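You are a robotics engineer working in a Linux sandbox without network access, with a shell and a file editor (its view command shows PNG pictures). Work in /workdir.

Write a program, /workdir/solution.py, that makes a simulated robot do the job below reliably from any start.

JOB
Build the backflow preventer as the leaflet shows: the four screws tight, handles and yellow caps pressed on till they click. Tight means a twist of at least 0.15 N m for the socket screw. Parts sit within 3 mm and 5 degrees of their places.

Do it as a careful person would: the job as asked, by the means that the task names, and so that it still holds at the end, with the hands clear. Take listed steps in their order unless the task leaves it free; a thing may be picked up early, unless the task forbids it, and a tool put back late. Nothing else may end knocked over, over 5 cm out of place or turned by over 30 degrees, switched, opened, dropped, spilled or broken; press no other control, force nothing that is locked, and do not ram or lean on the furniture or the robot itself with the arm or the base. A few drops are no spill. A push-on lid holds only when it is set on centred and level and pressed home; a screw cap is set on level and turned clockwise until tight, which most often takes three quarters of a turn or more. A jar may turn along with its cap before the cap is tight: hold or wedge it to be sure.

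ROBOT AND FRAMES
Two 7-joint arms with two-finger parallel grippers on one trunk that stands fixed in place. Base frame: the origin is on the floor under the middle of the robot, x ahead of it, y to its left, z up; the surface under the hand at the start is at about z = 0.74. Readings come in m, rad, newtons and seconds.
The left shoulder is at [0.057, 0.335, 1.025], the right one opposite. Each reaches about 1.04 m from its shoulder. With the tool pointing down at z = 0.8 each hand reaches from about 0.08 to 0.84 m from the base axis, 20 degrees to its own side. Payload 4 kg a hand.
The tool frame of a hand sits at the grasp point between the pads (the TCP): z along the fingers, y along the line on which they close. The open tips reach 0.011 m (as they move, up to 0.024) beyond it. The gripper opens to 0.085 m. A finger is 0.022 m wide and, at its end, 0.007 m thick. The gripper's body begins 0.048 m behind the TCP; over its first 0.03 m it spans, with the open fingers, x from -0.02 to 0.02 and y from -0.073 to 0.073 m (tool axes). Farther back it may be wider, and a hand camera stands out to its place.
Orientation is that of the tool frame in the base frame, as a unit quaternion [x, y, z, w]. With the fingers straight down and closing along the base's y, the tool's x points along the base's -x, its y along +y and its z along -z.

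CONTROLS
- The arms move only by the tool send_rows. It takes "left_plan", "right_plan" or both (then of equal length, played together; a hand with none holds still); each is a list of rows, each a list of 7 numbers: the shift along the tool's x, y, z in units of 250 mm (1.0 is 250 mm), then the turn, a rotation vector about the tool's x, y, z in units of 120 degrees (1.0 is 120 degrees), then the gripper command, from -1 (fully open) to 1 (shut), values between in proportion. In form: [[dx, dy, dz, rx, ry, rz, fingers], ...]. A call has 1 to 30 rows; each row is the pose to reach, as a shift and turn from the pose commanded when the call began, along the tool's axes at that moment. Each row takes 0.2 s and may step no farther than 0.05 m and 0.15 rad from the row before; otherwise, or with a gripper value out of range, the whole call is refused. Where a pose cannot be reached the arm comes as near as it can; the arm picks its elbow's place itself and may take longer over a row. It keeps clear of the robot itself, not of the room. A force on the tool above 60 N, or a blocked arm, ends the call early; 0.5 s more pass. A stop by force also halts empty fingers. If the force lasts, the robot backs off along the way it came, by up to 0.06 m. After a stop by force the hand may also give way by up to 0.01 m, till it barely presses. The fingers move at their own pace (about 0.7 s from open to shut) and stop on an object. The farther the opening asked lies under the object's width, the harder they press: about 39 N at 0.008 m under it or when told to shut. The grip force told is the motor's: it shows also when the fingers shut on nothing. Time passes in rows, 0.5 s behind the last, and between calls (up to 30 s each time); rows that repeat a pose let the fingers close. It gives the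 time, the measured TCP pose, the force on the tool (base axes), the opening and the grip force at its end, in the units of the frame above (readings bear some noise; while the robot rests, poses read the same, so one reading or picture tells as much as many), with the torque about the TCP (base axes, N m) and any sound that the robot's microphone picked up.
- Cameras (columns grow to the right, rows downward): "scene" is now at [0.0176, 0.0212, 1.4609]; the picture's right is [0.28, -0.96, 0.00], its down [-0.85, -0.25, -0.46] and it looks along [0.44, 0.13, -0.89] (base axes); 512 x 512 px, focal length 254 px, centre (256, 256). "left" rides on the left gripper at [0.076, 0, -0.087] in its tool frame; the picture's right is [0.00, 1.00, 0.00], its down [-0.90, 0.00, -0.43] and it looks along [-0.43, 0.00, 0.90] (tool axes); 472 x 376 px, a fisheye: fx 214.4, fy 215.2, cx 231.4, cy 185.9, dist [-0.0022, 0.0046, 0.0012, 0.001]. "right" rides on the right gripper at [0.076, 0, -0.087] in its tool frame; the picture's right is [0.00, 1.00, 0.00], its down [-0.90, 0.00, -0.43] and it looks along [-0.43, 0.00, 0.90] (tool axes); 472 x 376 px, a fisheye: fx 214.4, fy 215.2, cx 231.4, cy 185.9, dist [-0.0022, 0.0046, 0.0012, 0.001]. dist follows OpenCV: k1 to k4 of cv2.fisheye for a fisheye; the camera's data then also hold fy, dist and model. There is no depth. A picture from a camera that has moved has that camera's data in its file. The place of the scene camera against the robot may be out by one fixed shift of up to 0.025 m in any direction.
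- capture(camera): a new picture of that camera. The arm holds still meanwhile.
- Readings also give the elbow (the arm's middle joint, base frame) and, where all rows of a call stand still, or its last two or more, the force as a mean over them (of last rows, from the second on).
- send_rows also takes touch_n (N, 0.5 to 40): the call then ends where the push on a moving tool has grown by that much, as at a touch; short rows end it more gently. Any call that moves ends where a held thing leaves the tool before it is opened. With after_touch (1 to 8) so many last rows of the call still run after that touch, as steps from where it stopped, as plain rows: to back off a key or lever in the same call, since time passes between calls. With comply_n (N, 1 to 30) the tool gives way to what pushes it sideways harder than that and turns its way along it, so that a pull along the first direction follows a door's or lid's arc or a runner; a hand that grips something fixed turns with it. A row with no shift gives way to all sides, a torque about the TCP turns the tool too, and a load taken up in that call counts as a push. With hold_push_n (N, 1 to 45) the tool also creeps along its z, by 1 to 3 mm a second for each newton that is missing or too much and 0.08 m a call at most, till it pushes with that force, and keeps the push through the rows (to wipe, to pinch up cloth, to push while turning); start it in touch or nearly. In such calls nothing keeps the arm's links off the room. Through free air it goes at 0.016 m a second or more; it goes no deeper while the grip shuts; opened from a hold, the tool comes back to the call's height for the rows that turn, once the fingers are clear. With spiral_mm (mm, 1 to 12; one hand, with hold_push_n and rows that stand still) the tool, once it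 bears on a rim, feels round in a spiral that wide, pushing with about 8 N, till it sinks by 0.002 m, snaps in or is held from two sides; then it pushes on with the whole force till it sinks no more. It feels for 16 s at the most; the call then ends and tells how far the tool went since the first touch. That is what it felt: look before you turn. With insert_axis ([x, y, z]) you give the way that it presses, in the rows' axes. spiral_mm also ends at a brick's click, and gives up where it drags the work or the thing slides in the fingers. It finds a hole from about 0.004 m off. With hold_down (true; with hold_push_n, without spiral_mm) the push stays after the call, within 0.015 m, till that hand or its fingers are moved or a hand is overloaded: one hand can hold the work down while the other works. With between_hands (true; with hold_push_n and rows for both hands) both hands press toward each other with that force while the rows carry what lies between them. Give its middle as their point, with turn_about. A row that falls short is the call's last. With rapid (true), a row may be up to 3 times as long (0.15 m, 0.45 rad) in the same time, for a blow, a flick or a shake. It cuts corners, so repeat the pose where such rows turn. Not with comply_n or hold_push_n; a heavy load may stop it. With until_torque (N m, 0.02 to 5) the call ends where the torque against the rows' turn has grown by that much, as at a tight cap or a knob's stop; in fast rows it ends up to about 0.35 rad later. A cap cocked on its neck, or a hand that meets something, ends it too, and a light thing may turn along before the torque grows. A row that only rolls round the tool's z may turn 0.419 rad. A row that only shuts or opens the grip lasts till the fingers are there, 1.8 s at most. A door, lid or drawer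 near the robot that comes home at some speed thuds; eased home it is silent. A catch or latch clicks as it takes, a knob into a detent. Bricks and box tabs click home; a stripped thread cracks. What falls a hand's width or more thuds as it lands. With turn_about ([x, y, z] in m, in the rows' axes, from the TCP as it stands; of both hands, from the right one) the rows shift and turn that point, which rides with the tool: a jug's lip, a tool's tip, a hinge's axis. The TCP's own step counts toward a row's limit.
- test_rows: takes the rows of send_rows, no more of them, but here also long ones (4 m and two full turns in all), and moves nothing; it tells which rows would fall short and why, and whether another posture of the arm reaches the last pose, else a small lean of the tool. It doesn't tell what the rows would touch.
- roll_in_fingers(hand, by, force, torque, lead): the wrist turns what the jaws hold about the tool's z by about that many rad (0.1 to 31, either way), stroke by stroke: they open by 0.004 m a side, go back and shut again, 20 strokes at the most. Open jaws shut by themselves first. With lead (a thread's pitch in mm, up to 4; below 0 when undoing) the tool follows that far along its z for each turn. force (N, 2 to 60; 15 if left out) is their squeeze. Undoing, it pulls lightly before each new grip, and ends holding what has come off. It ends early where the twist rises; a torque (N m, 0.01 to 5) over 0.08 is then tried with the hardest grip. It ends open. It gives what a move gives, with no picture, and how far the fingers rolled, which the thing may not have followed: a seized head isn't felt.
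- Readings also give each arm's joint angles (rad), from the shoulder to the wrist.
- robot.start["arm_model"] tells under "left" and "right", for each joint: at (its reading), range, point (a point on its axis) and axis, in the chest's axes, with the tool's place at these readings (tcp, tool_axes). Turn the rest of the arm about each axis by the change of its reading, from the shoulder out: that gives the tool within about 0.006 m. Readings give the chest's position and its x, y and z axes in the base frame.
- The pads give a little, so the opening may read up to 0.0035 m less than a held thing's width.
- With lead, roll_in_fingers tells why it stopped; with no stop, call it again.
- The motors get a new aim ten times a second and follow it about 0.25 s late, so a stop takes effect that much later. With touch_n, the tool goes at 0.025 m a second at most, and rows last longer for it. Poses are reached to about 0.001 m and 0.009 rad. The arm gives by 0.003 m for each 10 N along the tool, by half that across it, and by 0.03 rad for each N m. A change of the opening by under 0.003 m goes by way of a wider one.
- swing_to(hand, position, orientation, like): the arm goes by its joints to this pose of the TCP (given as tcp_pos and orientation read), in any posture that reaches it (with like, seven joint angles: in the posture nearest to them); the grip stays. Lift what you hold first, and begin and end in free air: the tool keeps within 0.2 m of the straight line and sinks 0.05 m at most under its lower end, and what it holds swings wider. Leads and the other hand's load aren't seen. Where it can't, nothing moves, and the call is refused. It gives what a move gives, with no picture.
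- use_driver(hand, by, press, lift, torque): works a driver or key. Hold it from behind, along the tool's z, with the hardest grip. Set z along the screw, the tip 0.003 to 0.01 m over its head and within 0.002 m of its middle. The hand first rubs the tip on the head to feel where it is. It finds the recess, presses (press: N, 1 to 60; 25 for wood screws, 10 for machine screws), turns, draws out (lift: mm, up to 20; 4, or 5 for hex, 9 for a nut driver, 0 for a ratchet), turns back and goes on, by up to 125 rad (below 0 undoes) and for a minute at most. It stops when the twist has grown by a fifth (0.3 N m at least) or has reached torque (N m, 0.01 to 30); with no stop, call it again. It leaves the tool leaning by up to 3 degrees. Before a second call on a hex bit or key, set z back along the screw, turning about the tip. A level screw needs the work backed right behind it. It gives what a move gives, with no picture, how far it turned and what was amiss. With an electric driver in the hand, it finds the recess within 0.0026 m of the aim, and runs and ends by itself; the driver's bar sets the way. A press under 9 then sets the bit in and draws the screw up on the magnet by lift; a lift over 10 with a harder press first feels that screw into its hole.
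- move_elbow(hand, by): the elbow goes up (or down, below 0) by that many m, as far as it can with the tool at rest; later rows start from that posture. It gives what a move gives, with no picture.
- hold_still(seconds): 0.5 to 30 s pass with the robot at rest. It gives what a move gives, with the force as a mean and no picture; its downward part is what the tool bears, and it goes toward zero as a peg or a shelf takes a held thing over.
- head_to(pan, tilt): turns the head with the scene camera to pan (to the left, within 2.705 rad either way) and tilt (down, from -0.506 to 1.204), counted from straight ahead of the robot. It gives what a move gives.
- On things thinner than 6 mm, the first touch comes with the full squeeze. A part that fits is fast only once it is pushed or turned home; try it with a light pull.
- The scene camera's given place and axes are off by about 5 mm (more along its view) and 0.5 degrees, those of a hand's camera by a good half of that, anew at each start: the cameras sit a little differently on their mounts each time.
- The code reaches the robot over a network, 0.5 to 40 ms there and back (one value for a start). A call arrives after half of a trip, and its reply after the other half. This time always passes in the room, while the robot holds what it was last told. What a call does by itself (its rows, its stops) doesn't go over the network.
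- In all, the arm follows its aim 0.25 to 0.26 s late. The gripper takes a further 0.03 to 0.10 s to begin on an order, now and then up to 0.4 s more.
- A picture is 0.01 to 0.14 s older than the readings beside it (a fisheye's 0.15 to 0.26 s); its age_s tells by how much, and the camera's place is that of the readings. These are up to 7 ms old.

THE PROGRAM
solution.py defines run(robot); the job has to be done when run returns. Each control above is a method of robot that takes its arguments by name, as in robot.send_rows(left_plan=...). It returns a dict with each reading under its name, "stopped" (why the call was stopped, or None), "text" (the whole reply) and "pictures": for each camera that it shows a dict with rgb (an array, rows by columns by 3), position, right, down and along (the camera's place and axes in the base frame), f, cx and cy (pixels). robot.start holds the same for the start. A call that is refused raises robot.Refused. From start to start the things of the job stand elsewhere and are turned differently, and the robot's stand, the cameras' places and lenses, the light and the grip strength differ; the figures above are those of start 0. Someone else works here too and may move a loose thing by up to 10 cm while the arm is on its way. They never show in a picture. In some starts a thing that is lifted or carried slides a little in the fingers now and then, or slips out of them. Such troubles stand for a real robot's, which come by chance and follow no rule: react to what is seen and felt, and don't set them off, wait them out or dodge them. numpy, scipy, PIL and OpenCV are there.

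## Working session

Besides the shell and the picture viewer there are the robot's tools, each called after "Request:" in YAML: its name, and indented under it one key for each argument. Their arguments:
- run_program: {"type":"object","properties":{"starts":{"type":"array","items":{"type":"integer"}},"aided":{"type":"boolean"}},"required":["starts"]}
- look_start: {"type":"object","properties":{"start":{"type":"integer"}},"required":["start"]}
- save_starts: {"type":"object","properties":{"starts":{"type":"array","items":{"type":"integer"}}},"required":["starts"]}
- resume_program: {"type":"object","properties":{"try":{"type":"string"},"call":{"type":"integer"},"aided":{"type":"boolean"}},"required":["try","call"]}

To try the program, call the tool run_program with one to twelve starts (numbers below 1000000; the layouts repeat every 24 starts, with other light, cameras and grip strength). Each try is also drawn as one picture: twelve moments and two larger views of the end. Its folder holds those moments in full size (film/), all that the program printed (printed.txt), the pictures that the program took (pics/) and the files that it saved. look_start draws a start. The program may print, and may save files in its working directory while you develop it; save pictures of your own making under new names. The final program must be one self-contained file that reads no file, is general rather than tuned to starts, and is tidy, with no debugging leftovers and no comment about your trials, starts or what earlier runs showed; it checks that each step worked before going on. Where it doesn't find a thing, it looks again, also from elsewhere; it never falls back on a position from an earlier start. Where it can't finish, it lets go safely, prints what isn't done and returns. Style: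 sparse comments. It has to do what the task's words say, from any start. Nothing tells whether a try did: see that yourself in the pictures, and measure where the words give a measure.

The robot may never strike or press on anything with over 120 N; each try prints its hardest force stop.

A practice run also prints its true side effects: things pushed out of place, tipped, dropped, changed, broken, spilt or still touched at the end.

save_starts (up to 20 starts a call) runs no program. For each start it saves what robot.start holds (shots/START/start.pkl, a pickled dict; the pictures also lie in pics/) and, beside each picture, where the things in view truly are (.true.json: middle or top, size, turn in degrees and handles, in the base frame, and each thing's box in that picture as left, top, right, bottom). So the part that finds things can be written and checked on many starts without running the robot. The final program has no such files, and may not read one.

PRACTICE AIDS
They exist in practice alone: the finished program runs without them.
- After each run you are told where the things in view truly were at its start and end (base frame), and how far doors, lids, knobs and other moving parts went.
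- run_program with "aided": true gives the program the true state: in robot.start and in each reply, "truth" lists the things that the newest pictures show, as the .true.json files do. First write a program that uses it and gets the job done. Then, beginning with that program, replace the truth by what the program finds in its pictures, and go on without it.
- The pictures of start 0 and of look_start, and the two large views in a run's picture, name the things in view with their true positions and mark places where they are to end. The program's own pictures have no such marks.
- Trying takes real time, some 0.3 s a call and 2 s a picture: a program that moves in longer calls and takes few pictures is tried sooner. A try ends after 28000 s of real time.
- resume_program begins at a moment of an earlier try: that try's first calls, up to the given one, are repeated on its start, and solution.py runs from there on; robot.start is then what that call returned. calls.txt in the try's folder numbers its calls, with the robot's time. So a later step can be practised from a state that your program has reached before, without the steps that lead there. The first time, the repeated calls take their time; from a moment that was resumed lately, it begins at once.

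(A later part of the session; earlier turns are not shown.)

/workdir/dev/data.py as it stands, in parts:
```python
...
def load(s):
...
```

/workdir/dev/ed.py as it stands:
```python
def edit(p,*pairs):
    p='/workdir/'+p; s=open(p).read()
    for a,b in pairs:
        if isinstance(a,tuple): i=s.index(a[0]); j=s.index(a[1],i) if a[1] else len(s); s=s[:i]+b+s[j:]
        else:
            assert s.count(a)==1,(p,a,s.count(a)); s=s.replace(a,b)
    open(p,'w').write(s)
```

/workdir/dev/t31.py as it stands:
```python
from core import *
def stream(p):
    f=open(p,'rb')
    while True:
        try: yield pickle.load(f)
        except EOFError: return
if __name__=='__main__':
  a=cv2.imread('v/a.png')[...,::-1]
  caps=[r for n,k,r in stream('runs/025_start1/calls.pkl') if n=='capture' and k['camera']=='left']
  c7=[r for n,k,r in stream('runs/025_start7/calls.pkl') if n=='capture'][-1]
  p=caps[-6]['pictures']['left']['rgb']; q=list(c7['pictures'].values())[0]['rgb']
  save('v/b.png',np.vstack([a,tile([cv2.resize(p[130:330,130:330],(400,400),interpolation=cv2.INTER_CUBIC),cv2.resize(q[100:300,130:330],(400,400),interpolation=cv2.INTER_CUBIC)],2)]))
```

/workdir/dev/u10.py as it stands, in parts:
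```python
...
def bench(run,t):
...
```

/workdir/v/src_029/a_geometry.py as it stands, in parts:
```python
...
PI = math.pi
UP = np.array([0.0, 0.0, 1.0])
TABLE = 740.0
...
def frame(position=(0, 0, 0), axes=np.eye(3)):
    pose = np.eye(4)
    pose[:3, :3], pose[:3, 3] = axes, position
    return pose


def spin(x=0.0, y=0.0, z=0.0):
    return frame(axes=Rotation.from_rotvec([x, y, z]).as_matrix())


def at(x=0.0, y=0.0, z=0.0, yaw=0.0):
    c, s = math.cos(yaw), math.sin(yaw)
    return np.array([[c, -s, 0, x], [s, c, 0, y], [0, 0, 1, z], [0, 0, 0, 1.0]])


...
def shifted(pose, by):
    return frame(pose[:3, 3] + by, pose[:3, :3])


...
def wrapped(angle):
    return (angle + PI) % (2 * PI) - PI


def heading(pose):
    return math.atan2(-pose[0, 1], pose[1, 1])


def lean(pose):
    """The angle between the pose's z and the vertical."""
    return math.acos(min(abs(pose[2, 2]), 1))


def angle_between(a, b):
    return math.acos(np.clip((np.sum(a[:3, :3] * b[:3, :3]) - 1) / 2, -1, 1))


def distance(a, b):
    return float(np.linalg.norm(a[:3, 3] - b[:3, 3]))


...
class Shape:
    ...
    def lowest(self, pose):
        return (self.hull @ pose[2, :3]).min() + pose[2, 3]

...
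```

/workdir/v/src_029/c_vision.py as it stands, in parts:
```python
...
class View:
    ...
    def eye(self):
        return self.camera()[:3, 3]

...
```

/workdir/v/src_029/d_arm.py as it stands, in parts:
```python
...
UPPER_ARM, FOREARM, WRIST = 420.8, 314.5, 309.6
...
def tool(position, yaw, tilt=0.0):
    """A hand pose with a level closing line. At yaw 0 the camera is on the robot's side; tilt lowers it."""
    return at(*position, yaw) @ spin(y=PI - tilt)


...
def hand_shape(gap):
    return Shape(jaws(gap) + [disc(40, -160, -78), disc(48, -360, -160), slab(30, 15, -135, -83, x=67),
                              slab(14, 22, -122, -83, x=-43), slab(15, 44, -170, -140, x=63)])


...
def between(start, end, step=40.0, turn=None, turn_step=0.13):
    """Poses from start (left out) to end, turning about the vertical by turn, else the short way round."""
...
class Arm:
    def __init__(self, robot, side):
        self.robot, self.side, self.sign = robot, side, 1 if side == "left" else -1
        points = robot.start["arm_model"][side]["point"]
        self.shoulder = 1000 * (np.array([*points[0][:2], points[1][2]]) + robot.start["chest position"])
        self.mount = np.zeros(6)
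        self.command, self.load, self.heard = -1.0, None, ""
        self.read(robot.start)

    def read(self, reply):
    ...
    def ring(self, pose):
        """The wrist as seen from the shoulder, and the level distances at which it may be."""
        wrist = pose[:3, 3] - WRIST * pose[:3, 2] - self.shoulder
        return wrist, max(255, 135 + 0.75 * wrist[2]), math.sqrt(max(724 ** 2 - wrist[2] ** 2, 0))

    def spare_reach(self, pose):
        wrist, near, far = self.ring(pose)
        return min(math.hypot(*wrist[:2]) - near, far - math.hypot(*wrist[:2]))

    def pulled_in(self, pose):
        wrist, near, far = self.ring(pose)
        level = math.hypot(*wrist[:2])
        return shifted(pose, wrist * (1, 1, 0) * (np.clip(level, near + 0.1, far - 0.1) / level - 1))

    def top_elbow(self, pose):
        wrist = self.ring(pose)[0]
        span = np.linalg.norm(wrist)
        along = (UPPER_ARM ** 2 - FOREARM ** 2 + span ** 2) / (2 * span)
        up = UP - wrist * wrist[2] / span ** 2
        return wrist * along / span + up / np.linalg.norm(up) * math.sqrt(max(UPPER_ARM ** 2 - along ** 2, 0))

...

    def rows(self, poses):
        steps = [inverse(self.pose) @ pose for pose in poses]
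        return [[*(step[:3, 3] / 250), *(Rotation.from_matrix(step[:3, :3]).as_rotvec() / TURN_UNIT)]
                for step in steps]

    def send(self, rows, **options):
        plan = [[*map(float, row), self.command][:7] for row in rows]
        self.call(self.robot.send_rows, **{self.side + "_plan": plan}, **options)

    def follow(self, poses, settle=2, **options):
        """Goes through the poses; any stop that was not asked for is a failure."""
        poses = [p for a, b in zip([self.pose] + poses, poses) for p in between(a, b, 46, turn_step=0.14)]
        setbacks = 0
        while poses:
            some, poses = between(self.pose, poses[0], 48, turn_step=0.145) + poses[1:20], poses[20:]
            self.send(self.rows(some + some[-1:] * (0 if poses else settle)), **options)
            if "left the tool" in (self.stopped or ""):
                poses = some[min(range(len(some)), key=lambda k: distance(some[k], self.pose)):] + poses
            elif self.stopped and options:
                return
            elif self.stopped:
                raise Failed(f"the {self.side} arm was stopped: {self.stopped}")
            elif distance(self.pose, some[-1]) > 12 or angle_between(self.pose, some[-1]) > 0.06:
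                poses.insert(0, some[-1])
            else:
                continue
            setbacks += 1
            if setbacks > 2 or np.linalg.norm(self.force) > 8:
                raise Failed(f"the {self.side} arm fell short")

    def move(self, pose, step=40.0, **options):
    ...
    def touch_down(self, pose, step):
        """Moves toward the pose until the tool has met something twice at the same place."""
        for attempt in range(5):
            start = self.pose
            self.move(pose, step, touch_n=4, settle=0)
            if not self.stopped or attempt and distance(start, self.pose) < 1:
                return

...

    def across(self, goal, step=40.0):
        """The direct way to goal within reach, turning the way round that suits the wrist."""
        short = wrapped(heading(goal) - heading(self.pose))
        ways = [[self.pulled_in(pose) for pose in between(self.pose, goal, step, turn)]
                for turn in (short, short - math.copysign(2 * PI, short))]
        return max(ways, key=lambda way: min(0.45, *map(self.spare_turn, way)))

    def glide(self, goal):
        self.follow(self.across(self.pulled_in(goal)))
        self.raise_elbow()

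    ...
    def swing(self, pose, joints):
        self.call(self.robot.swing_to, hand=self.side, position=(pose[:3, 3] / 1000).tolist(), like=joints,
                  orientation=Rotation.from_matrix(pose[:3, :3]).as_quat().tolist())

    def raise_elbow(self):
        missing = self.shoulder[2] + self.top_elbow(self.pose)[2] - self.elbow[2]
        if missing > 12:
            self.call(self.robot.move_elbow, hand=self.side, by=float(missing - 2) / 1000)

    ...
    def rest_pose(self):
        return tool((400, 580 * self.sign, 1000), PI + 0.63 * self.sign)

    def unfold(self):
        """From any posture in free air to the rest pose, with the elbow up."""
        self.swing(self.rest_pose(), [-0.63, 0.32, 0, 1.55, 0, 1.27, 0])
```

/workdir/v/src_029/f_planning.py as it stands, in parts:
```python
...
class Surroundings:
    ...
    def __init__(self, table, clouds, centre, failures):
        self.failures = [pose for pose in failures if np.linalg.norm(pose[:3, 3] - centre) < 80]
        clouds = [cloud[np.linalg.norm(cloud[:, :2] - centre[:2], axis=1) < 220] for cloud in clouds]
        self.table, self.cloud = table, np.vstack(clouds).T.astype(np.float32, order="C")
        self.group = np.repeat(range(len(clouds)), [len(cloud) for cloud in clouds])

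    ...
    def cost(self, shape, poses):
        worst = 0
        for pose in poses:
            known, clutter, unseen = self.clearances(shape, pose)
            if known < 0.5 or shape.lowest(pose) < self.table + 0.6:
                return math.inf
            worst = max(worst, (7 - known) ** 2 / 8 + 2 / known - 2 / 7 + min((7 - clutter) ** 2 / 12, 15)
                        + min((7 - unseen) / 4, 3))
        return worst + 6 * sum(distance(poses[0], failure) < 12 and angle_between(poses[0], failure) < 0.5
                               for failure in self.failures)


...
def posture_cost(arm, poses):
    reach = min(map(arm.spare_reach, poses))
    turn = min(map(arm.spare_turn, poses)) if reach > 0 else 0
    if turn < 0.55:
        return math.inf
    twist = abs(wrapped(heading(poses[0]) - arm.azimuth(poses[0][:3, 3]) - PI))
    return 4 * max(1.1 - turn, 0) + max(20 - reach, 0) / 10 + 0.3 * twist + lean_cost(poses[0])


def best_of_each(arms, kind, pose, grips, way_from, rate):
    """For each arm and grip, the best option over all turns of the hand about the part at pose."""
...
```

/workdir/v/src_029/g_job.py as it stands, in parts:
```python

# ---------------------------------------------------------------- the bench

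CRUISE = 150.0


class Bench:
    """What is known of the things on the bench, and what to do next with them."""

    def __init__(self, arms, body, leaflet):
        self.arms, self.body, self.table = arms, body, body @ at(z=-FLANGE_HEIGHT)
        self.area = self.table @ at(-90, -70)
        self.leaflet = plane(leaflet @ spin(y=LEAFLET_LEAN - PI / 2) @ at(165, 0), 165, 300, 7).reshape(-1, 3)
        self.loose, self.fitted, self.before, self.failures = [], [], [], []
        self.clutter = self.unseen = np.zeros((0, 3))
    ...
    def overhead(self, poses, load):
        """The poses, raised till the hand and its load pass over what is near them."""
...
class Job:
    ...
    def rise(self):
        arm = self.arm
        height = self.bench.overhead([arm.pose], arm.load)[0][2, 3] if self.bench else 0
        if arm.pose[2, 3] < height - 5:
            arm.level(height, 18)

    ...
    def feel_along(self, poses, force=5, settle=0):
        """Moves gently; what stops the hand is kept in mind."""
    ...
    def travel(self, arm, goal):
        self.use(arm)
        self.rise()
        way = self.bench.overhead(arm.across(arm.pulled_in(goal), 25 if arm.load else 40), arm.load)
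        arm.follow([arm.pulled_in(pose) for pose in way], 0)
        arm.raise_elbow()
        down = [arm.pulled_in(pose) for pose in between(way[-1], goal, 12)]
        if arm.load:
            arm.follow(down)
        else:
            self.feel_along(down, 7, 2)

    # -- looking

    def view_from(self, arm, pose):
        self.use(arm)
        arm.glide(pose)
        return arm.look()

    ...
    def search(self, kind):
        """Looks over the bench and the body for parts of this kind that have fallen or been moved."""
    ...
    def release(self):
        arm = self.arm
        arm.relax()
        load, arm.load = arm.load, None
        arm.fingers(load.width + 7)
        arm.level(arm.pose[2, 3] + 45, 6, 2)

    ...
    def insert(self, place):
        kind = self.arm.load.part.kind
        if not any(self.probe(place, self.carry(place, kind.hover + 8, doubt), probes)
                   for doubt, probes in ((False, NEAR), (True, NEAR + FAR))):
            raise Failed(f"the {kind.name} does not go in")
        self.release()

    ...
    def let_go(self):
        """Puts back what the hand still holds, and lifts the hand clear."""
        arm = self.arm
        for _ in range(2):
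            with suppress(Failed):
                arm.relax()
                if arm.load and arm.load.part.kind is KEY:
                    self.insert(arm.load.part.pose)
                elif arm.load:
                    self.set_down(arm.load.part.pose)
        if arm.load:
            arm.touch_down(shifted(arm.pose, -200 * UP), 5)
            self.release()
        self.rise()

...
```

```bash
cd /workdir && cat dev/ed.py && cat dev/runs.py | head -40 && cat > dev/c1.py <<'E'
import sys,pickle,numpy as np,glob,re
from scipy.spatial.transform import Rotation
np.set_printoptions(precision=2,suppress=True,linewidth=200)
def fk(m,q,chest):
    P=np.array(m['point'])*1000; A=np.array(m['axis']); d=np.array(q)-m['at']
    T=np.eye(4); pts=[]
    for p,a,dq in zip(P,A,d):
        pts.append(T[:3,:3]@p+T[:3,3])
        R=Rotation.from_rotvec(a/np.linalg.norm(a)*dq).as_matrix(); S=np.eye(4); S[:3,:3]=R; S[:3,3]=p-R@p; T=T@S
    pts.append(T[:3,:3]@(np.array(m['tcp'])*1000)+T[:3,3])
    return np.array(pts)+np.array(chest)*1000
def segd(a,b,c,d):
    s=np.linspace(0,1,25)[:,None]; return np.linalg.norm((a+(b-a)*s)[:,None]-(c+(d-c)*s)[None],axis=2).min()
rows=[]
for run in sorted(glob.glob('runs/029_start*')):
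    f=open(run+'/calls.pkl','rb'); _,_,st=pickle.load(f)
    while True:
        try: name,kw,rep=pickle.load(f)
        except EOFError: break
        if isinstance(rep,str) or name=='capture': continue
        side=kw.get('hand') or ('left' if 'left_plan' in kw else 'right'); other='left' if side=='right' else 'right'
        if side+'_joint angles' not in rep: continue
        a=fk(st['arm_model'][side],rep[side+'_joint angles'],st['chest position']); b=fk(st['arm_model'][other],rep[other+'_joint angles'],st['chest position'])
        dw=np.linalg.norm(a[5]-b[1]); du=segd(a[3],a[5],b[1],b[3]); dh=segd(a[5],a[7],b[0],b[1]); dh2=segd(a[5],a[7],b[1],b[3]); df=min(segd(a[3],a[5],b[3],b[5]),segd(a[5],a[7],b[3],b[5]),segd(a[5],a[7],b[5],b[7]))
        m=re.search(r'the arm would meet [a-z ]*',rep['text'])
        rows.append((run[5:],side,rep['time'],a[5],a[7],dw,du,dh,dh2,df,m and m.group(0),b[3]))
seen=set()
for r in rows:
    if r[10] or min(r[6:10])<215:
        k=(r[0],tuple((r[3]/25).round()),r[10])
        if k in seen: continue
        seen.add(k); print(r[0],r[1],r[2],'wrist',r[3].round(),'tcp',r[4].round(),'w-sh %.0f fore-upper %.0f hand-col %.0f hand-upper %.0f other %.0f'%r[5:10],r[10] and r[10][14:])
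print(rows[-1][11])
E
export OMP_NUM_THREADS=1 OPENBLAS_NUM_THREADS=1; timeout 550 python3 dev/c1.py
```

```text
def edit(p,*pairs):
    p='/workdir/'+p; s=open(p).read()
    for a,b in pairs:
        if isinstance(a,tuple): i=s.index(a[0]); j=s.index(a[1],i) if a[1] else len(s); s=s[:i]+b+s[j:]
        else:
            assert s.count(a)==1,(p,a,s.count(a)); s=s.replace(a,b)
    open(p,'w').write(s)
from t31 import *
import re
def mounts(run):
    l=[x for x in open(f'/workdir/runs/{run}/log.txt') if 'calibrated' in x][0]
    g=[np.array(a.split(),float) for a in re.findall(r'\[([^\]]*)\]',l)]; yaw=float(re.search(r'\] ([-0-9.]+) \[',l).group(1))
    b=at(*g[0][:2],800,np.radians(yaw)); return b,[m/[1,1,1,1e3,1e3,1e3] for m in g[1:]]
def shots(run,t0=0,t1=1e9):
    b,ms=mounts(run); M={}; last=None; out=[]; now=0
    for n,k,r in stream(f'/workdir/runs/{run}/calls.pkl'):
        if isinstance(r,str): continue
        now=r.get('time',now)
        if 'left_tcp_pos' in r: last=r
        if n=='capture' and k['camera']!='scene':
            sd=k['camera']
            if sd not in M: M[sd]=ms[len(M)]
            if t0<=now<=t1:
                P=frame(1000*np.array(last[sd+'_tcp_pos']),Rotation.from_quat(last[sd+'_orientation']).as_matrix())
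                v=hand_view(r['pictures'][sd],P,1000*last[sd+'_finger_gap'],M[sd]); v.t=now; v.tool=P; v.side=sd; v.truth=r.get('truth',()); v.gap=1000*last[sd+'_finger_gap']; out.append(v)
    return b,out
def spot(v,p,half=35,size=200):
    return crop(v,Shape([disc(half,0,1)]),at(*p),size,1.0,dots=False)
029_start1 right 153.8 wrist [ 304.  321. 1224.] tcp [306. 321. 915.] w-sh 316 fore-upper 155 hand-col 246 hand-upper 156 other 191 None
029_start1 right 158.9 wrist [ 306.  335. 1121.] tcp [305. 335. 811.] w-sh 265 fore-upper 185 hand-col 245 hand-upper 194 other 263 None
029_start1 right 161.8 wrist [ 309.  333. 1071.] tcp [308. 332. 761.] w-sh 254 fore-upper 201 hand-col 249 hand-upper 216 other 263 None
029_start1 right 166.5 wrist [ 307.  331. 1164.] tcp [308. 332. 854.] w-sh 284 fore-upper 174 hand-col 248 hand-upper 180 other 238 None
029_start1 right 538.7 wrist [ 481. -351. 1191.] tcp [ 482. -109.  999.] w-sh 819 fore-upper 447 hand-col 608 hand-upper 520 other 109 None
029_start10 right 130.2 wrist [ 248.  339. 1087.] tcp [428. 159. 912.] w-sh 199 fore-upper 134 hand-col 199 hand-upper 153 other 287 None
029_start10 right 131.5 wrist [ 249.  338. 1089.] tcp [429. 158. 913.] w-sh 200 fore-upper 139 hand-col 200 hand-upper 153 other 287 None
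029_start10 right 136.6 wrist [242. 341. 984.] tcp [424. 160. 810.] w-sh 188 fore-upper 160 hand-col 183 hand-upper 185 other 288 None
029_start10 right 139.7 wrist [272. 306. 958.] tcp [456. 128. 783.] w-sh 225 fore-upper 196 hand-col 215 hand-upper 225 other 306 None
029_start10 right 148.5 wrist [242. 321. 954.] tcp [428. 144. 780.] w-sh 197 fore-upper 171 hand-col 183 hand-upper 197 other 307 None
029_start10 right 151.2 wrist [214. 349. 988.] tcp [399. 173. 813.] w-sh 160 fore-upper 135 hand-col 156 hand-upper 158 other 297 None
029_start10 right 153.0 wrist [ 211.  349. 1090.] tcp [396. 173. 914.] w-sh 166 fore-upper 105 hand-col 166 hand-upper 118 other 300 None
029_start10 right 308.2 wrist [ 233.  282. 1211.] tcp [265. 181. 920.] w-sh 261 fore-upper 115 hand-col 220 hand-upper 115 other 217 None
029_start10 right 312.2 wrist [ 146.  153. 1210.] tcp [254. 165. 920.] w-sh 274 fore-upper 194 hand-col 229 hand-upper 193 other 298 None
029_start10 left 359.9 wrist [ 184. -159. 1200.] tcp [ 230. -159.  894.] w-sh 278 fore-upper 193 hand-col 231 hand-upper 193 other 293 None
029_start10 right 535.6 wrist [ 227.  294. 1205.] tcp [259. 192. 914.] w-sh 251 fore-upper 128 hand-col 209 hand-upper 128 other 235 None
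029_start10 right 540.5 wrist [ 226.  290. 1103.] tcp [259. 188. 812.] w-sh 190 fore-upper 150 hand-col 186 hand-upper 150 other 325 None
029_start10 right 550.1 wrist [ 144.  159. 1104.] tcp [249. 174. 813.] w-sh 211 fore-upper 196 hand-col 205 hand-upper 196 other 386 None
029_start10 right 588.3 wrist [ -78.  177. 1089.] tcp [179. 176. 917.] w-sh 218 fore-upper 218 hand-col 158 hand-upper 161 other 418 None
029_start10 right 594.6 wrist [-75. 175. 972.] tcp [183. 174. 802.] w-sh 215 fore-upper 213 hand-col 156 hand-upper 199 other 417 None
029_start10 right 597.2 wrist [-35. 179. 946.] tcp [223. 177. 775.] w-sh 198 fore-upper 195 hand-col 152 hand-upper 196 other 413 None
029_start10 right 606.5 wrist [ -23.  244. 1155.] tcp [188. 176. 940.] w-sh 179 fore-upper 155 hand-col 126 hand-upper 122 other 356 meet the other arm
029_start10 right 611.0 wrist [ 246.  298. 1248.] tcp [238. 173. 965.] w-sh 294 fore-upper 133 hand-col 222 hand-upper 133 other 199 None
029_start10 right 613.5 wrist [ 245.  292. 1263.] tcp [238. 168. 979.] w-sh 306 fore-upper 134 hand-col 227 hand-upper 134 other 191 None
029_start10 right 617.0 wrist [ 233.  280. 1283.] tcp [235. 166. 995.] w-sh 317 fore-upper 129 hand-col 229 hand-upper 129 other 182 None
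029_start10 right 621.6 wrist [ 233.  280. 1182.] tcp [235. 167. 894.] w-sh 242 fore-upper 145 hand-col 207 hand-upper 145 other 261 None
029_start10 right 624.3 wrist [ 233.  280. 1140.] tcp [235. 167. 852.] w-sh 217 fore-upper 153 hand-col 199 hand-upper 153 other 297 None
029_start3 right 749.4 wrist [ 480. -351. 1193.] tcp [ 479. -109.  999.] w-sh 820 fore-upper 536 hand-col 608 hand-upper 534 other 109 None
029_start4 right 334.3 wrist [  76.  243. 1135.] tcp [290. 287. 916.] w-sh 144 fore-upper 105 hand-col 121 hand-upper 98 other 323 None
029_start4 right 337.7 wrist [  78.  245. 1086.] tcp [292. 289. 867.] w-sh 111 fore-upper 97 hand-col 102 hand-upper 95 other 337 meet the other arm
029_start4 right 340.2 wrist [  77.  245. 1086.] tcp [291. 289. 867.] w-sh 111 fore-upper 97 hand-col 102 hand-upper 95 other 337 None
029_start4 left 609.9 wrist [ 264. -264. 1087.] tcp [440. -77. 914.] w-sh 227 fore-upper 186 hand-col 227 hand-upper 197 other 345 None
029_start4 left 617.4 wrist [ 266. -264.  962.] tcp [441. -76. 790.] w-sh 228 fore-upper 213 hand-col 218 hand-upper 228 other 346 None
029_start4 left 627.7 wrist [ 275. -255. 1087.] tcp [451. -67. 915.] w-sh 240 fore-upper 207 hand-col 240 hand-upper 211 other 349 None
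029_start4 left 772.1 wrist [ 277. -254. 1089.] tcp [453. -66. 916.] w-sh 242 fore-upper 209 hand-col 242 hand-upper 213 other 350 None
029_start4 left 861.7 wrist [ 262. -238. 1205.] tcp [ 287. -136.  915.] w-sh 289 fore-upper 186 hand-col 262 hand-upper 186 other 270 None
029_start4 left 868.4 wrist [ 264. -241. 1206.] tcp [ 287. -137.  915.] w-sh 290 fore-upper 186 hand-col 263 hand-upper 186 other 268 None
029_start4 left 1137.7 wrist [ 188. -293. 1116.] tcp [300. -85. 916.] w-sh 165 fore-upper 112 hand-col 165 hand-upper 112 other 315 None
029_start4 left 1143.4 wrist [ 192. -291. 1000.] tcp [303. -85. 798.] w-sh 143 fore-upper 142 hand-col 140 hand-upper 142 other 357 None
029_start4 left 1145.9 wrist [ 209. -260.  965.] tcp [320. -52. 765.] w-sh 179 fore-upper 179 hand-col 166 hand-upper 179 other 376 None
029_start5 right 543.3 wrist [ 480. -353. 1192.] tcp [ 482. -111.  999.] w-sh 820 fore-upper 446 hand-col 610 hand-upper 549 other 112 None
029_start6 right 125.8 wrist [ 357.  300. 1225.] tcp [356. 300. 916.] w-sh 361 fore-upper 205 hand-col 298 hand-upper 208 other 216 None
029_start6 left 378.0 wrist [ 161. -164. 1202.] tcp [ 206. -164.  895.] w-sh 266 fore-upper 178 hand-col 213 hand-upper 178 other 285 None
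029_start6 right 496.5 wrist [  76.  264. 1169.] tcp [247. 279. 911.] w-sh 161 fore-upper 91 hand-col 115 hand-upper 82 other 302 None
029_start6 right 497.2 wrist [  71.  262. 1163.] tcp [243. 278. 906.] w-sh 157 fore-upper 93 hand-col 111 hand-upper 83 other 309 meet the other arm
029_start6 right 498.0 wrist [  72.  262. 1161.] tcp [244. 278. 904.] w-sh 155 fore-upper 92 hand-col 111 hand-upper 83 other 310 meet the other arm
029_start6 right 499.7 wrist [  71.  262. 1161.] tcp [243. 278. 904.] w-sh 155 fore-upper 93 hand-col 110 hand-upper 83 other 310 None
029_start6 right 501.4 wrist [  71.  260. 1172.] tcp [242. 277. 914.] w-sh 165 fore-upper 97 hand-col 115 hand-upper 85 other 302 None
029_start7 right 186.8 wrist [ 241.  333. 1241.] tcp [336. 232. 965.] w-sh 283 fore-upper 95 hand-col 247 hand-upper 95 other 170 meet the other arm
029_start7 right 189.4 wrist [ 241.  333. 1241.] tcp [336. 232. 965.] w-sh 282 fore-upper 96 hand-col 247 hand-upper 96 other 171 None
029_start7 right 221.6 wrist [ 269.  297. 1212.] tcp [352. 337. 916.] w-sh 284 fore-upper 140 hand-col 254 hand-upper 141 other 214 None
029_start7 right 226.7 wrist [ 269.  299. 1111.] tcp [351. 338. 815.] w-sh 230 fore-upper 163 hand-col 228 hand-upper 173 other 278 None
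029_start7 right 241.4 wrist [ 243.  331. 1208.] tcp [346. 342. 916.] w-sh 259 fore-upper 109 hand-col 234 hand-upper 109 other 202 None
029_start7 right 246.5 wrist [ 240.  329. 1103.] tcp [347. 340. 812.] w-sh 197 fore-upper 137 hand-col 197 hand-upper 143 other 271 None
029_start8 left 27.5 wrist [ 219. -195. 1199.] tcp [ 266. -196.  893.] w-sh 276 fore-upper 210 hand-col 233 hand-upper 210 other 320 None
029_start8 right 1046.8 wrist [ 272.  299. 1206.] tcp [299. 198. 915.] w-sh 282 fore-upper 149 hand-col 245 hand-upper 149 other 223 None
029_start8 right 1052.5 wrist [ 271.  298. 1085.] tcp [298. 195. 795.] w-sh 224 fore-upper 183 hand-col 223 hand-upper 185 other 311 None
029_start8 right 1057.3 wrist [ 181.  171. 1205.] tcp [288. 180. 915.] w-sh 273 fore-upper 187 hand-col 239 hand-upper 187 other 290 None
029_start8 right 1063.1 wrist [ 182.  171. 1086.] tcp [289. 179. 795.] w-sh 214 fore-upper 195 hand-col 213 hand-upper 195 other 371 None
029_start8 right 1085.1 wrist [  80.  276. 1148.] tcp [270. 200. 915.] w-sh 138 fore-upper 71 hand-col 122 hand-upper 71 other 308 meet the other arm
029_start8 right 1087.6 wrist [  80.  276. 1148.] tcp [270. 200. 915.] w-sh 138 fore-upper 72 hand-col 122 hand-upper 72 other 308 None
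029_start9 left 838.2 wrist [ 354. -289. 1226.] tcp [ 353. -290.  917.] w-sh 360 fore-upper 214 hand-col 296 hand-upper 214 other 228 None
[ 211.06 -351.32 1416.73]
```

```bash
cd /workdir && grep -ho "row [0-9]*: [a-z][^;]*;" runs/0[12]*/log.txt | sed 's/row [0-9]*: //' | sort | uniq -c | sort -rn | head -20; sed -n 1,75p src/a_geometry.py; cat src/b_models.py
```

```text
     33 joint 6, 7 at its end (1 is at the shoulder);
     18 the arm would meet the other arm;
     18 joint 5, 7 at its end (1 is at the shoulder);
      8 joint 7 at its end (1 is at the shoulder);
"""Builds the backflow preventer. Lengths are in mm, angles in rad, forces in N."""
import math
from collections import defaultdict
from contextlib import suppress
from copy import copy
from dataclasses import dataclass, replace
from functools import cached_property, lru_cache, partial
from itertools import product, zip_longest

import cv2
import numpy as np
from scipy import ndimage
from scipy.optimize import least_squares, linear_sum_assignment
from scipy.spatial import ConvexHull, KDTree
from scipy.spatial.transform import Rotation

PI = math.pi
UP = np.array([0.0, 0.0, 1.0])
TABLE = 740.0
FLANGE_HEIGHT = 60.0
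LEAFLET_LEAN = 0.61


class Failed(Exception):
    """A step did not work."""


class Lost(Failed):
    """A part is nowhere to be seen."""


# ---------------------------------------------------------------- frames

def frame(position=(0, 0, 0), axes=np.eye(3)):
    pose = np.eye(4)
    pose[:3, :3], pose[:3, 3] = axes, position
    return pose


def spin(x=0.0, y=0.0, z=0.0):
    return frame(axes=Rotation.from_rotvec([x, y, z]).as_matrix())


def at(x=0.0, y=0.0, z=0.0, yaw=0.0):
    c, s = math.cos(yaw), math.sin(yaw)
    return np.array([[c, -s, 0, x], [s, c, 0, y], [0, 0, 1, z], [0, 0, 0, 1.0]])


def inverse(pose):
    return frame(-pose[:3, 3] @ pose[:3, :3], pose[:3, :3].T)


def apply(pose, points):
    return np.asarray(points, float) @ pose[:3, :3].T + pose[:3, 3]


def shifted(pose, by):
    return frame(pose[:3, 3] + by, pose[:3, :3])


def turned(pose, point, turn):
    """The pose turned about a point, by a rotation vector in the base's axes."""
    return frame(point) @ spin(*turn) @ frame(-point) @ pose


def wrapped(angle):
    return (angle + PI) % (2 * PI) - PI


def heading(pose):
    return math.atan2(-pose[0, 1], pose[1, 1])


def lean(pose):
    """The angle between the pose's z and the vertical."""


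BORES = [(0, -21), (0, 21)]
SCREW_HOLES = [(-18, 58), (18, -58), (18, 58), (-18, -58)]
STEMS = [(0, -130), (0, 130)]
COCKS = [(0, -90), (0, 90), (-50, 0)]


def plate_holes(radius, z, places):
    return [(x, y, radius, z) for x, y in places]


FLANGE = Shape([slab(28, 69, -0.1, 0, corner=9)], plate_holes(15.7, 0, BORES) + plate_holes(4, 0, SCREW_HOLES), 3)
BODY = Shape([slab(28, 69, -10, 0, corner=9), slab(22, 43, -60, -10), slab(14, 185, -47, -17),
              slab(14, 7, -37, -23, x=-36), disc(6.5, -38, -12, -50, 0)]
             + [disc(8.5, -17, -4, x, y) for x, y in COCKS] + [disc(5, -4, 7, x, y) for x, y in COCKS]
             + [p for _, y in STEMS for p in (slab(18, 27, -50, -14, y=y), disc(9, -14, -4, y=y),
                                              slab(4, 4, -4, 7, y=y), slab(18, 8, -60, -14, y=y * 1.28),
                                              slab(31, 8, -60, -55, y=y * 1.28))], FLANGE.holes)
SEAT = Shape([disc(15.5, 0, 19.5)], [(0, 0, 9, 19.5), (0, 0, 9, 0), (0, 0, 15.5, 3.5), (0, 0, 15.5, 16)])
POPPET = Shape([disc(7.6, 0, 12.4), disc(13, 12.4, 15.2), disc(7.4, 15.2, 31.8)])
GASKET = Shape([slab(27.9, 69, 0, 3.2, corner=9.5)],
               plate_holes(16, 3.2, BORES) + plate_holes(4.8, 3.2, SCREW_HOLES), 3)
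COVER = Shape([slab(28, 69, 0, 7, corner=9)] + [disc(8.7, 6, 13.3, x, y) for x, y in SCREW_HOLES]
              + [disc(19.2, 6, 31, x, y) for x, y in BORES], plate_holes(4.8, 13.3, SCREW_HOLES) + FLANGE.holes, 3)
SCREW = Shape([disc(4, 0, 25.3), disc(6.5, 25.3, 33)], [(0, 0, 3.3, 33)], 1.5)
HANDLE = Shape([disc(9, 0, 18.3), slab(3.4, 26.4, 2.3, 16.5)], [(0, 0, 4.6, 0), (0, 0, 9, 11.7)])
CAP = Shape([disc(7.3, 0, 13), disc(8, 13, 15.6)], [(0, 0, 5.3, 0)], 1.5)
KEY_IN_BLOCK = Shape([slab(45, 27, 0, 42), disc(3.3, 42, 94), disc(7, 94, 115), slab(48, 7.5, 114.5, 121.5)], step=3)
KEY_PLACE = at(z=10)
KEY_BAR, BAR_ON_KEY = Shape([disc(8, -45.6, 45.6), disc(5.6, -48, 48)]), at(z=108) @ spin(y=PI / 2)
KEY_PROFILE = Shape([disc(3.3, 0, 84), disc(7, 84, 100), slab(47, 0.1, 100, 116)])
BODY_POINTS = BODY.surface()
```

```bash
cd /workdir && python3 - <<'E'
import sys; sys.path.insert(0,'dev')
from ed import edit
edit('src/a_geometry.py',("FLANGE_HEIGHT = 60.0\n","FLANGE_HEIGHT = 60.0\nCRUISE = 150.0\n"))
edit('src/g_job.py',("CRUISE = 150.0\n\n\nclass Bench","class Bench"),
("# ---------------------------------------------------------------- the bench\n\n","# ---------------------------------------------------------------- the bench\n\n"),
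('''        arm = self.arm
        height = self.bench.overhead(''','''        arm = self.arm
        if arm.stuck:
            arm.untangle()
        height = self.bench.overhead('''),
('''        arm.follow([arm.pulled_in(pose) for pose in way], 0)
        arm.raise_elbow()
        down = [arm.pulled_in(pose) for pose in between(way[-1], goal, 12)]
        if arm.load:
            arm.follow(down)
        else:
            self.feel_along(down, 7, 2)
''','''        down = [arm.pulled_in(pose) for pose in between(way[-1], goal, 12)]
        try:
            arm.follow([arm.pulled_in(pose) for pose in way], 0)
            arm.raise_elbow()
            if arm.load:
                arm.follow(down)
            else:
                self.feel_along(down, 7, 2)
        except Failed:
            self.bench.failures.append(goal)
            raise
'''),
('''        if arm.load:
            arm.touch_down(shifted(arm.pose, -200 * UP), 5)
            self.release()
        self.rise()
''','''        with suppress(Failed):
            if arm.load:
                arm.touch_down(shifted(arm.pose, -300 * UP), 5)
                self.release()
            self.rise()
'''))
edit('src/f_planning.py',
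("np.linalg.norm(pose[:3, 3] - centre) < 80]","np.linalg.norm(pose[:3, 3] - centre) < 170]"),
('''        return worst + 6 * sum(distance(poses[0], failure) < 12 and angle_between(poses[0], failure) < 0.5
                               for failure in self.failures)''',
'''        return worst + 6 * sum(any(distance(pose, failure) < 12 and angle_between(pose, failure) < 0.5
                                   for pose in poses[:2]) for failure in self.failures)'''),
('''    if turn < 0.55:
        return math.inf
''','''    if turn < 0.55:
        return math.inf
    if lean(poses[0]) > 0.5:
        lifts = np.array([0.5, 1]) * max(TABLE + CRUISE + 25 - poses[-1][2, 3], 0)
        if min(arm.spare_turn(arm.pulled_in(shifted(poses[-1], lift * UP))) for lift in lifts) < 0.4:
            return math.inf
'''))
edit('src/d_arm.py',
('self.command, self.load, self.heard = -1.0, None, ""','self.command, self.load, self.heard, self.stuck = -1.0, None, "", False'),
('''        wrist, near, far = self.ring(pose)
        return min(math.hypot(*wrist[:2]) - near, far - math.hypot(*wrist[:2]))
''','''        wrist, near, far = self.ring(pose)
        return min(math.hypot(*wrist[:2]) - near, far - math.hypot(*wrist[:2]), self.spare_room(pose))

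    def spare_room(self, pose):
        """How much nearer the hand may come to the robot's trunk and its other shoulder."""
        other = self.shoulder[0] + 50, -self.shoulder[1]
        axis = [pose[:2, 3] - back * pose[:2, 2] for back in (WRIST, 200, 100)]
        return min(axis[0][0] - 30, *(math.dist(point, other) - 165 for point in axis))
'''),
(("    def top_elbow(self, pose):","    def rows(self, poses):"),'''    def posture(self, pose):
        """With the elbow up: the arm's heading, the slopes of upper arm and forearm, and the wrist's three joints."""
        x, y, z = self.ring(pose)[0]
        span, slope, ahead = math.hypot(x, y, z), math.atan2(z, math.hypot(x, y)), math.atan2(y, x)
        upper, fore = (math.acos(min((a ** 2 + span ** 2 - b ** 2) / (2 * a * span), 1))
                       for a, b in ((UPPER_ARM, FOREARM), (FOREARM, UPPER_ARM)))
        hand = (at(yaw=ahead) @ spin(y=PI / 2 - slope + fore))[:3, :3].T @ pose[:3, :3]
        return np.array([ahead, slope + upper, slope - fore, math.atan2(hand[1, 2], hand[0, 2]),
                         math.acos(min(hand[2, 2], 1)), math.atan2(-hand[2, 1], hand[2, 0])])

    def spare_turn(self, pose):
        """How far the wrist's joints are from their stops."""
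        twist, bend, roll = self.posture(pose)[3:]
        return min(PI - abs(twist), PI - abs(roll), 3 * (2.04 - bend), 2 * bend)

'''),
('''            if setbacks > 2 or np.linalg.norm(self.force) > 8:
                raise''','''            if setbacks > 2 or np.linalg.norm(self.force) > 8:
                self.stuck = np.linalg.norm(self.force) < 4
                raise'''),
(("    def across(self, goal","    def glide("),'''    def by_joints(self, goal, step):
        """A straight way to goal on which the wrist's joints go evenly from their first angles to their last."""
        first, last = self.posture(self.pose), self.posture(goal)
        count = math.ceil(max(distance(self.pose, goal) / step, np.abs(last - first).sum() / 0.15, 1))
        way = []
        for share in np.arange(1, count + 1) / count:
            ahead, _, slope, twist, bend, roll = first + share * (last - first)
            axes = at(yaw=ahead) @ spin(y=PI / 2 - slope) @ at(yaw=twist) @ spin(y=bend) @ at(yaw=roll + PI)
            way.append(shifted(axes, self.pose[:3, 3] + share * (goal - self.pose)[:3, 3]))
        return way

    def across(self, goal, step=40.0):
        """The way to goal within reach that suits the wrist, if possible turning about the vertical only."""
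        short = wrapped(heading(goal) - heading(self.pose))
        ways = [between(self.pose, goal, step, turn) for turn in (short, short - math.copysign(2 * PI, short))]
        ways = [[self.pulled_in(pose) for pose in way] for way in ways + [self.by_joints(goal, step)]]
        return max(ways, key=lambda way: min(min(0.5, self.spare_turn(pose), 0.7 + self.spare_room(pose) / 100)
                                             for pose in way))

'''),
("self.shoulder[2] + self.top_elbow(self.pose)[2] - self.elbow[2]","self.shoulder[2] + UPPER_ARM * math.sin(self.posture(self.pose)[1]) - self.elbow[2]"),
('''        self.swing(self.rest_pose(), [-0.63, 0.32, 0, 1.55, 0, 1.27, 0])''',
'''        self.swing(self.rest_pose(), [-0.63 * self.sign, 0.32, 0, 1.55, 0, 1.27, 0])

    def untangle(self):
        """Out of a posture in which the joints have come to their stops."""
        self.stuck = False
        self.send(self.rows(between(self.pose, shifted(self.pose, (1020 - self.pose[2, 3]) * UP), 15)))
        if self.pose[2, 3] > TABLE + CRUISE:
            self.unfold()'''))
E
grep -n "swing_to" runs/029_start4/log.txt | cut -c1-250; grep -n "def spin" -A2 src/a_geometry.py; sed -n 1,12p dev/t26.py; sed -n 1,12p dev/t31.py
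```

```text
2:   9.6 #2     . swing_to l 0  [ 399.9  579.8 1000.2] gap 85.3 grip 0.1 F [0.3, -0.5, 0.6] T [-0.01, -0.01, -0.02] q [-0.66  0.31 -0.03  1.63  0.01  1.2   0.01] 
4:  19.1 #4     . swing_to r 0  [ 400.3 -579.9 1000.2] gap 85.4 grip 0.1 F [0.5, 0.7, -0.2] T [0.01, -0.01, 0.0] q [-0.66  0.31 -0.04  1.63  0.01  1.19 -0.01] 
41:def spin(x=0.0, y=0.0, z=0.0):
42-    return frame(axes=Rotation.from_rotvec([x, y, z]).as_matrix())
43-
from t23 import *
for s in map(int,sys.argv[1:]):
    J=truejob(s); t1=time.time(); line='%d n%d'%(s,len(J.loose))
    for part,place,plan in J.early_moves():
        line+=' E:%s %s%.0f'%(part.kind.name,plan.arm and plan.arm.side[0],plan.cost); part.pose=place
    line+=' %.0fs'%(time.time()-t1)
    for kind in KINDS.values():
        line+=' |'+kind.name[:2]
        for k in range(9):
            if not J.open_places(kind): break
            try: part,place,plan=J.plan(kind,J.arm)
            except Failed as e: line+=' FAIL%s'%[(inverse(J.body)@p.pose)[:2,3].round() for p in J.loose if p.kind is kind]; break
from core import *
def stream(p):
    f=open(p,'rb')
    while True:
        try: yield pickle.load(f)
        except EOFError: return
if __name__=='__main__':
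  a=cv2.imread('v/a.png')[...,::-1]
  caps=[r for n,k,r in stream('runs/025_start1/calls.pkl') if n=='capture' and k['camera']=='left']
  c7=[r for n,k,r in stream('runs/025_start7/calls.pkl') if n=='capture'][-1]
  p=caps[-6]['pictures']['left']['rgb']; q=list(c7['pictures'].values())[0]['rgb']
  save('v/b.png',np.vstack([a,tile([cv2.resize(p[130:330,130:330],(400,400),interpolation=cv2.INTER_CUBIC),cv2.resize(q[100:300,130:330],(400,400),interpolation=cv2.INTER_CUBIC)],2)]))
```

```bash
cd /workdir && python3 - <<'E'
import sys; sys.path.insert(0,'dev')
from ed import edit
edit('src/d_arm.py',("[-0.63 * self.sign, 0.32","[-0.63, 0.32"))
edit('src/a_geometry.py',("frame(axes=Rotation.from_rotvec([x, y, z]).as_matrix())","frame(axes=cv2.Rodrigues(np.array([x, y, z], float))[0])"))
E
cat dev/core.py; cat dev/t23.py; sed -n 12,30p dev/t26.py
cat > dev/c2.py <<'E'
from t31 import *
import glob
class R: pass
def arms_of(run):
    it=stream(f'/workdir/runs/{run}/calls.pkl'); _,_,st=next(it); r=R(); r.start=st
    return {s:Arm(r,s) for s in ('left','right')},it
if __name__=='__main__':
  errs=[]
  for run in ('029_start4','029_start9','029_start2'):
    A,it=arms_of(run)
    for n,k,r in it:
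        if n=='move_elbow' and not isinstance(r,str):
            a=A[k['hand']]; a.read(r); q=np.array(r[a.side+'_joint angles']); p=a.posture(a.pose)
            errs.append(np.r_[q[2],p[3:],q[4:]*[1,1,1],a.sign])
  errs=np.array(errs); print(errs[np.argsort(-abs(errs[:,1]))][:25].round(2))
E
export OMP_NUM_THREADS=1 OPENBLAS_NUM_THREADS=1; timeout 550 python3 dev/c2.py
```

```text
import glob,pickle,time,json,sys
for _f in sorted(glob.glob('/workdir/src/*.py')): exec(compile(open(_f).read(),_f,'exec'),globals())
np.set_printoptions(precision=2,suppress=True,linewidth=170)
def save(name,im): cv2.imwrite(name,np.ascontiguousarray(np.clip(im,0,255).astype(np.uint8)[...,::-1]))
def tile(ims,cols):
    h=max(i.shape[0] for i in ims); w=max(i.shape[1] for i in ims)
    W=np.zeros((h*((len(ims)+cols-1)//cols),w*cols,3),np.uint8)
    for k,i in enumerate(ims):
        if i.ndim==2: i=np.dstack([i]*3)
        W[k//cols*h:k//cols*h+i.shape[0],k%cols*w:k%cols*w+i.shape[1]]=np.clip(i,0,255)
    return W
def crop(view,shape,pose,size=200,pad=1.35,others=(),dots=True,gamma=1.0):
    pts=view.project(apply(pose,shape.surface(5))); c=(pts.min(0)+pts.max(0))/2; h=max((pts.max(0)-pts.min(0)).max()/2*pad,8)
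    u=np.linspace(-h,h,size); im=view.sample(np.dstack(np.meshgrid(u,u))+c); im=np.ascontiguousarray((255*(np.clip(im,0,255)/255)**gamma).astype(np.uint8))
    if dots:
        for p in view.project(apply(pose,view.outline(shape,pose,others)[0])): 
            q=((p-c)/h+1)/2*(size-1); cv2.circle(im,(int(round(q[0])),int(round(q[1]))),0,(255,0,255),-1)
    return im
def label(im,t):
    im=np.ascontiguousarray(np.clip(im,0,255).astype(np.uint8)); cv2.putText(im,t,(2,11),0,0.38,(255,255,255),3); cv2.putText(im,t,(2,11),0,0.38,(200,0,0),1); return im
VERB=[0]
def log(*a):
    if VERB[0]: print(*a)
from data import *
C=pickle.load(open('v/cal24.pkl','rb'))
NAMES={'check seat':'seat','check poppet':'poppet','cover gasket':'gasket','domed cover':'cover','socket screw':'screw','wing handle':'handle','test cap':'cap'}
import data
class R:
    def __init__(s,st): s.start=st
def truejob(s):
    if not os.path.exists(f'v/T{s}.pkl'): pickle.dump(load(s)[3],open(f'v/T{s}.pkl','wb'))
    T=pickle.load(open(f'v/T{s}.pkl','rb')); b,MM,lf=C[s][:3]; b=b.copy(); b[2,3]=800
    J=Bench(Job(R(pickle.load(open(f'shots/{s}/start.pkl','rb')))).arms,b,lf); J.arm=None
    for t in T:
        if t['name'] in NAMES:
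            k=KINDS[NAMES[t['name']]]; p=Part(k,at(t['centre'][0]*1000,t['centre'][1]*1000,740+k.rest,heading(b) if k.round else np.radians(t['yaw']+90)))
            if not any(distance(p.pose,q.pose)<5 for q in J.loose): J.loose.append(p)
    return J
            except Failed as e: line+=' FAIL%s'%[(inverse(J.body)@p.pose)[:2,3].round() for p in J.loose if p.kind is kind]; break
            line+=' %s%.0f/%.0f'%(plan.arm.side[0],plan.cost,math.acos(min(1,-plan.grasp[2,2]))/0.15)+'w'*(kind.name=='handle' and plan.width>30); J.arm=plan.arm
            if place is None: line+='D'; part.pose=shifted(part.pose,(plan.release-plan.grasp)[:3,3])
            elif place[2,3]<741: line+='R'; part.pose=place
            else: J.loose.remove(part); part.pose=place; J.fitted.append(part)
    print(line,'%.0fs'%(time.time()-t1),flush=True)
[[ 0.4   1.34  0.67 -2.1   1.13  0.47 -1.97  1.  ]
 [ 0.34 -1.09  1.52  2.04  0.8   1.4  -1.95 -1.  ]
 [ 0.34  0.83  1.63 -2.28  0.59  1.52 -2.14  1.  ]
 [ 0.33  0.83  1.62 -2.28  0.6   1.51 -2.15  1.  ]
 [ 0.43  0.77  0.61 -1.46  0.29  0.49 -1.09  1.  ]
 [ 0.4   0.76  0.62 -1.45  0.33  0.51 -1.12  1.  ]
 [ 0.33 -0.75  0.59  1.39  0.38  0.5  -1.1  -1.  ]
 [ 0.45 -0.74  0.59  1.38  0.2   0.48 -0.95 -1.  ]
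 [-0.32  0.58  1.43 -2.38 -0.4   1.35  2.23 -1.  ]
 [ 0.37 -0.5   0.79  1.01  0.08  0.74 -0.76 -1.  ]
 [ 0.76  0.49  0.78  1.43 -0.75  0.94 -1.15 -1.  ]
 [-0.24 -0.48  1.42  2.04 -0.3   1.38  1.94  1.  ]
 [-0.38  0.46  0.84  1.55  0.66  0.92  1.37  1.  ]
 [-0.48  0.45  0.85  1.57  0.72  0.97  1.34  1.  ]
 [-0.41  0.44  0.87  1.6   0.68  0.97  1.4   1.  ]
 [ 0.41 -0.41  0.94 -1.64 -0.68  1.05 -1.44  1.  ]
 [-0.33  0.41  0.95  1.66  0.63  1.02  1.5   1.  ]
 [-0.34  0.39  0.99  1.69  0.64  1.07  1.52  1.  ]
 [-0.3   0.36  1.13  1.76  0.6   1.19  1.63  1.  ]
 [-0.36  0.25  0.93 -1.06  0.06  0.92  0.84 -1.  ]
 [-0.32  0.24  1.14 -0.89  0.05  1.13  0.75 -1.  ]
 [-0.28  0.17  1.2  -0.92  0.1   1.2   0.8  -1.  ]
 [-0.34  0.11  0.56 -0.28  0.46  0.61 -0.58  1.  ]
 [-0.23 -0.09  0.68  0.25  0.33  0.71 -0.42 -1.  ]
 [-0.28  0.09  0.79  1.08  0.31  0.82  0.88  1.  ]]
```

```bash
cd /workdir && cat > dev/c3.py <<'E'
from c2 import *
A,it=arms_of('029_start4'); a=A['left']; rng=np.random.default_rng(0)
def rnd():
    while True:
        p=tool((rng.uniform(230,750),rng.uniform(-350,400),800),rng.uniform(-PI,PI),rng.uniform(-1.15,1.15))@spin(x=rng.uniform(-.3,.3))
        if posture_cost(a,[p@at(z=50),p])<8: return a.pulled_in(shifted(p,115*UP))
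res=[]; t=time.time()
for k in range(300):
    a.pose=rnd(); g=rnd(); short=wrapped(heading(g)-heading(a.pose))
    ways=[between(a.pose,g,40,turn) for turn in (short,short-math.copysign(2*PI,short))]+[a.by_joints(g,40)]
    ways=[[a.pulled_in(p) for p in w] for w in ways]
    assert distance(ways[2][-1],g)<1 and angle_between(ways[2][-1],g)<1e-3
    w=a.across(g)
    res.append([min(map(a.spare_turn,w)) for w in ways]+[min(map(a.spare_turn,w)),min(map(a.spare_room,w)),max(map(lean,w)),max(lean(g),lean(a.pose)),min(hand_shape(85).lowest(p)-p[2,3] for p in w),min(hand_shape(85).lowest(p)-p[2,3] for p in (g,a.pose))])
res=np.array(res); print(time.time()-t); print('direct bad',(res[:,:2].max(1)<0.3).mean(),'all bad',(res[:,3]<0.3).mean())
print(res[np.argsort(res[:,3])[:8]]); print(res[np.argsort(res[:,4])[:8]]); print(res[np.argsort(-res[:,5])[:8]]);print(res[np.argsort(res[:,7])[:8]])
E
export OMP_NUM_THREADS=1 OPENBLAS_NUM_THREADS=1; timeout 550 python3 dev/c3.py
```

```text
17.209242820739746
direct bad 0.1 all bad 0.016666666666666666
[[ -0.54   0.04  -0.08   0.04 145.82   1.07   1.09 -46.4  -49.11]
 [  0.18  -1.2    0.53   0.18  86.36   1.08   1.1  -47.05 -48.71]
 [  0.21   0.06   0.21   0.21 506.39   0.35   0.35 -19.86 -20.64]
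 [  0.06  -1.38   0.24   0.24 377.69   1.15   1.15 -55.19 -55.19]
 [  0.22   0.05   0.3    0.3  173.66   0.3    0.33 -24.97 -25.56]
 [  0.33   0.03   0.33   0.33 473.48   0.65   0.75 -17.81 -17.81]
 [ -0.38   0.04   0.38   0.38 248.88   1.1    1.14 -50.05 -54.14]
 [  0.41   0.25   0.41   0.41 174.23   0.87   0.87 -23.92 -23.92]]
[[  0.83   0.     0.66   0.83 -19.16   1.06   1.06 -44.17 -44.17]
 [  0.27  -1.2    1.15   1.15 -16.16   0.99   0.99 -36.61 -36.61]
 [  0.71   0.03   0.81   0.71  -8.62   0.94   0.97 -29.13 -32.91]
 [  1.22   0.1    1.3    1.22  -6.6    0.89   0.9  -23.7  -24.17]
 [  1.31   0.01   1.31   1.31  -1.6    0.91   0.91 -25.82 -25.82]
 [  0.74   0.03   0.74   0.74   3.79   0.6    0.6  -17.49 -17.49]
 [  1.13  -0.61   1.15   1.13  11.07   0.86   0.9  -25.68 -25.68]
 [  2.     0.22   2.     2.    13.54   1.11   1.11 -50.07 -50.07]]
[[  0.74   0.02   0.74   0.74 350.91   1.17   1.17 -21.76 -21.76]
 [  0.77   0.01   0.7    0.77 486.76   1.16   1.16 -24.94 -24.95]
 [  0.81   0.01  -0.01   0.81 456.77   1.15   1.15 -55.96 -55.96]
 [  0.06  -1.38   0.24   0.24 377.69   1.15   1.15 -55.19 -55.19]
 [ -0.64   0.3    0.87   0.87  89.6    1.14   1.14 -39.76 -18.79]
 [  1.18  -1.09   1.18   1.18 255.92   1.14   1.14 -54.51 -54.51]
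 [  0.89  -0.32   0.35   0.89 176.74   1.14   1.14 -18.75 -18.75]
 [  0.95   0.03   0.95   0.95 219.45   1.13   1.13 -19.7  -20.04]]
[[  0.81   0.01  -0.01   0.81 456.77   1.15   1.15 -55.96 -55.96]
 [  0.06  -1.38   0.24   0.24 377.69   1.15   1.15 -55.19 -55.19]
 [  1.18  -1.09   1.18   1.18 255.92   1.14   1.14 -54.51 -54.51]
 [  1.63   0.     1.71   1.63  98.38   1.13   1.13 -53.87 -53.87]
 [  0.16   0.62   1.49   0.62 432.18   1.12   1.12 -52.58 -52.58]
 [  0.16  -0.14   0.94   0.94 225.62   1.12   1.14 -51.93 -53.51]
 [  0.07  -0.51   0.51   0.51  52.9    1.13   1.06 -51.82 -45.38]
 [  0.75  -0.92   0.54   0.75 378.5    1.12   1.12 -51.64 -51.64]]
```

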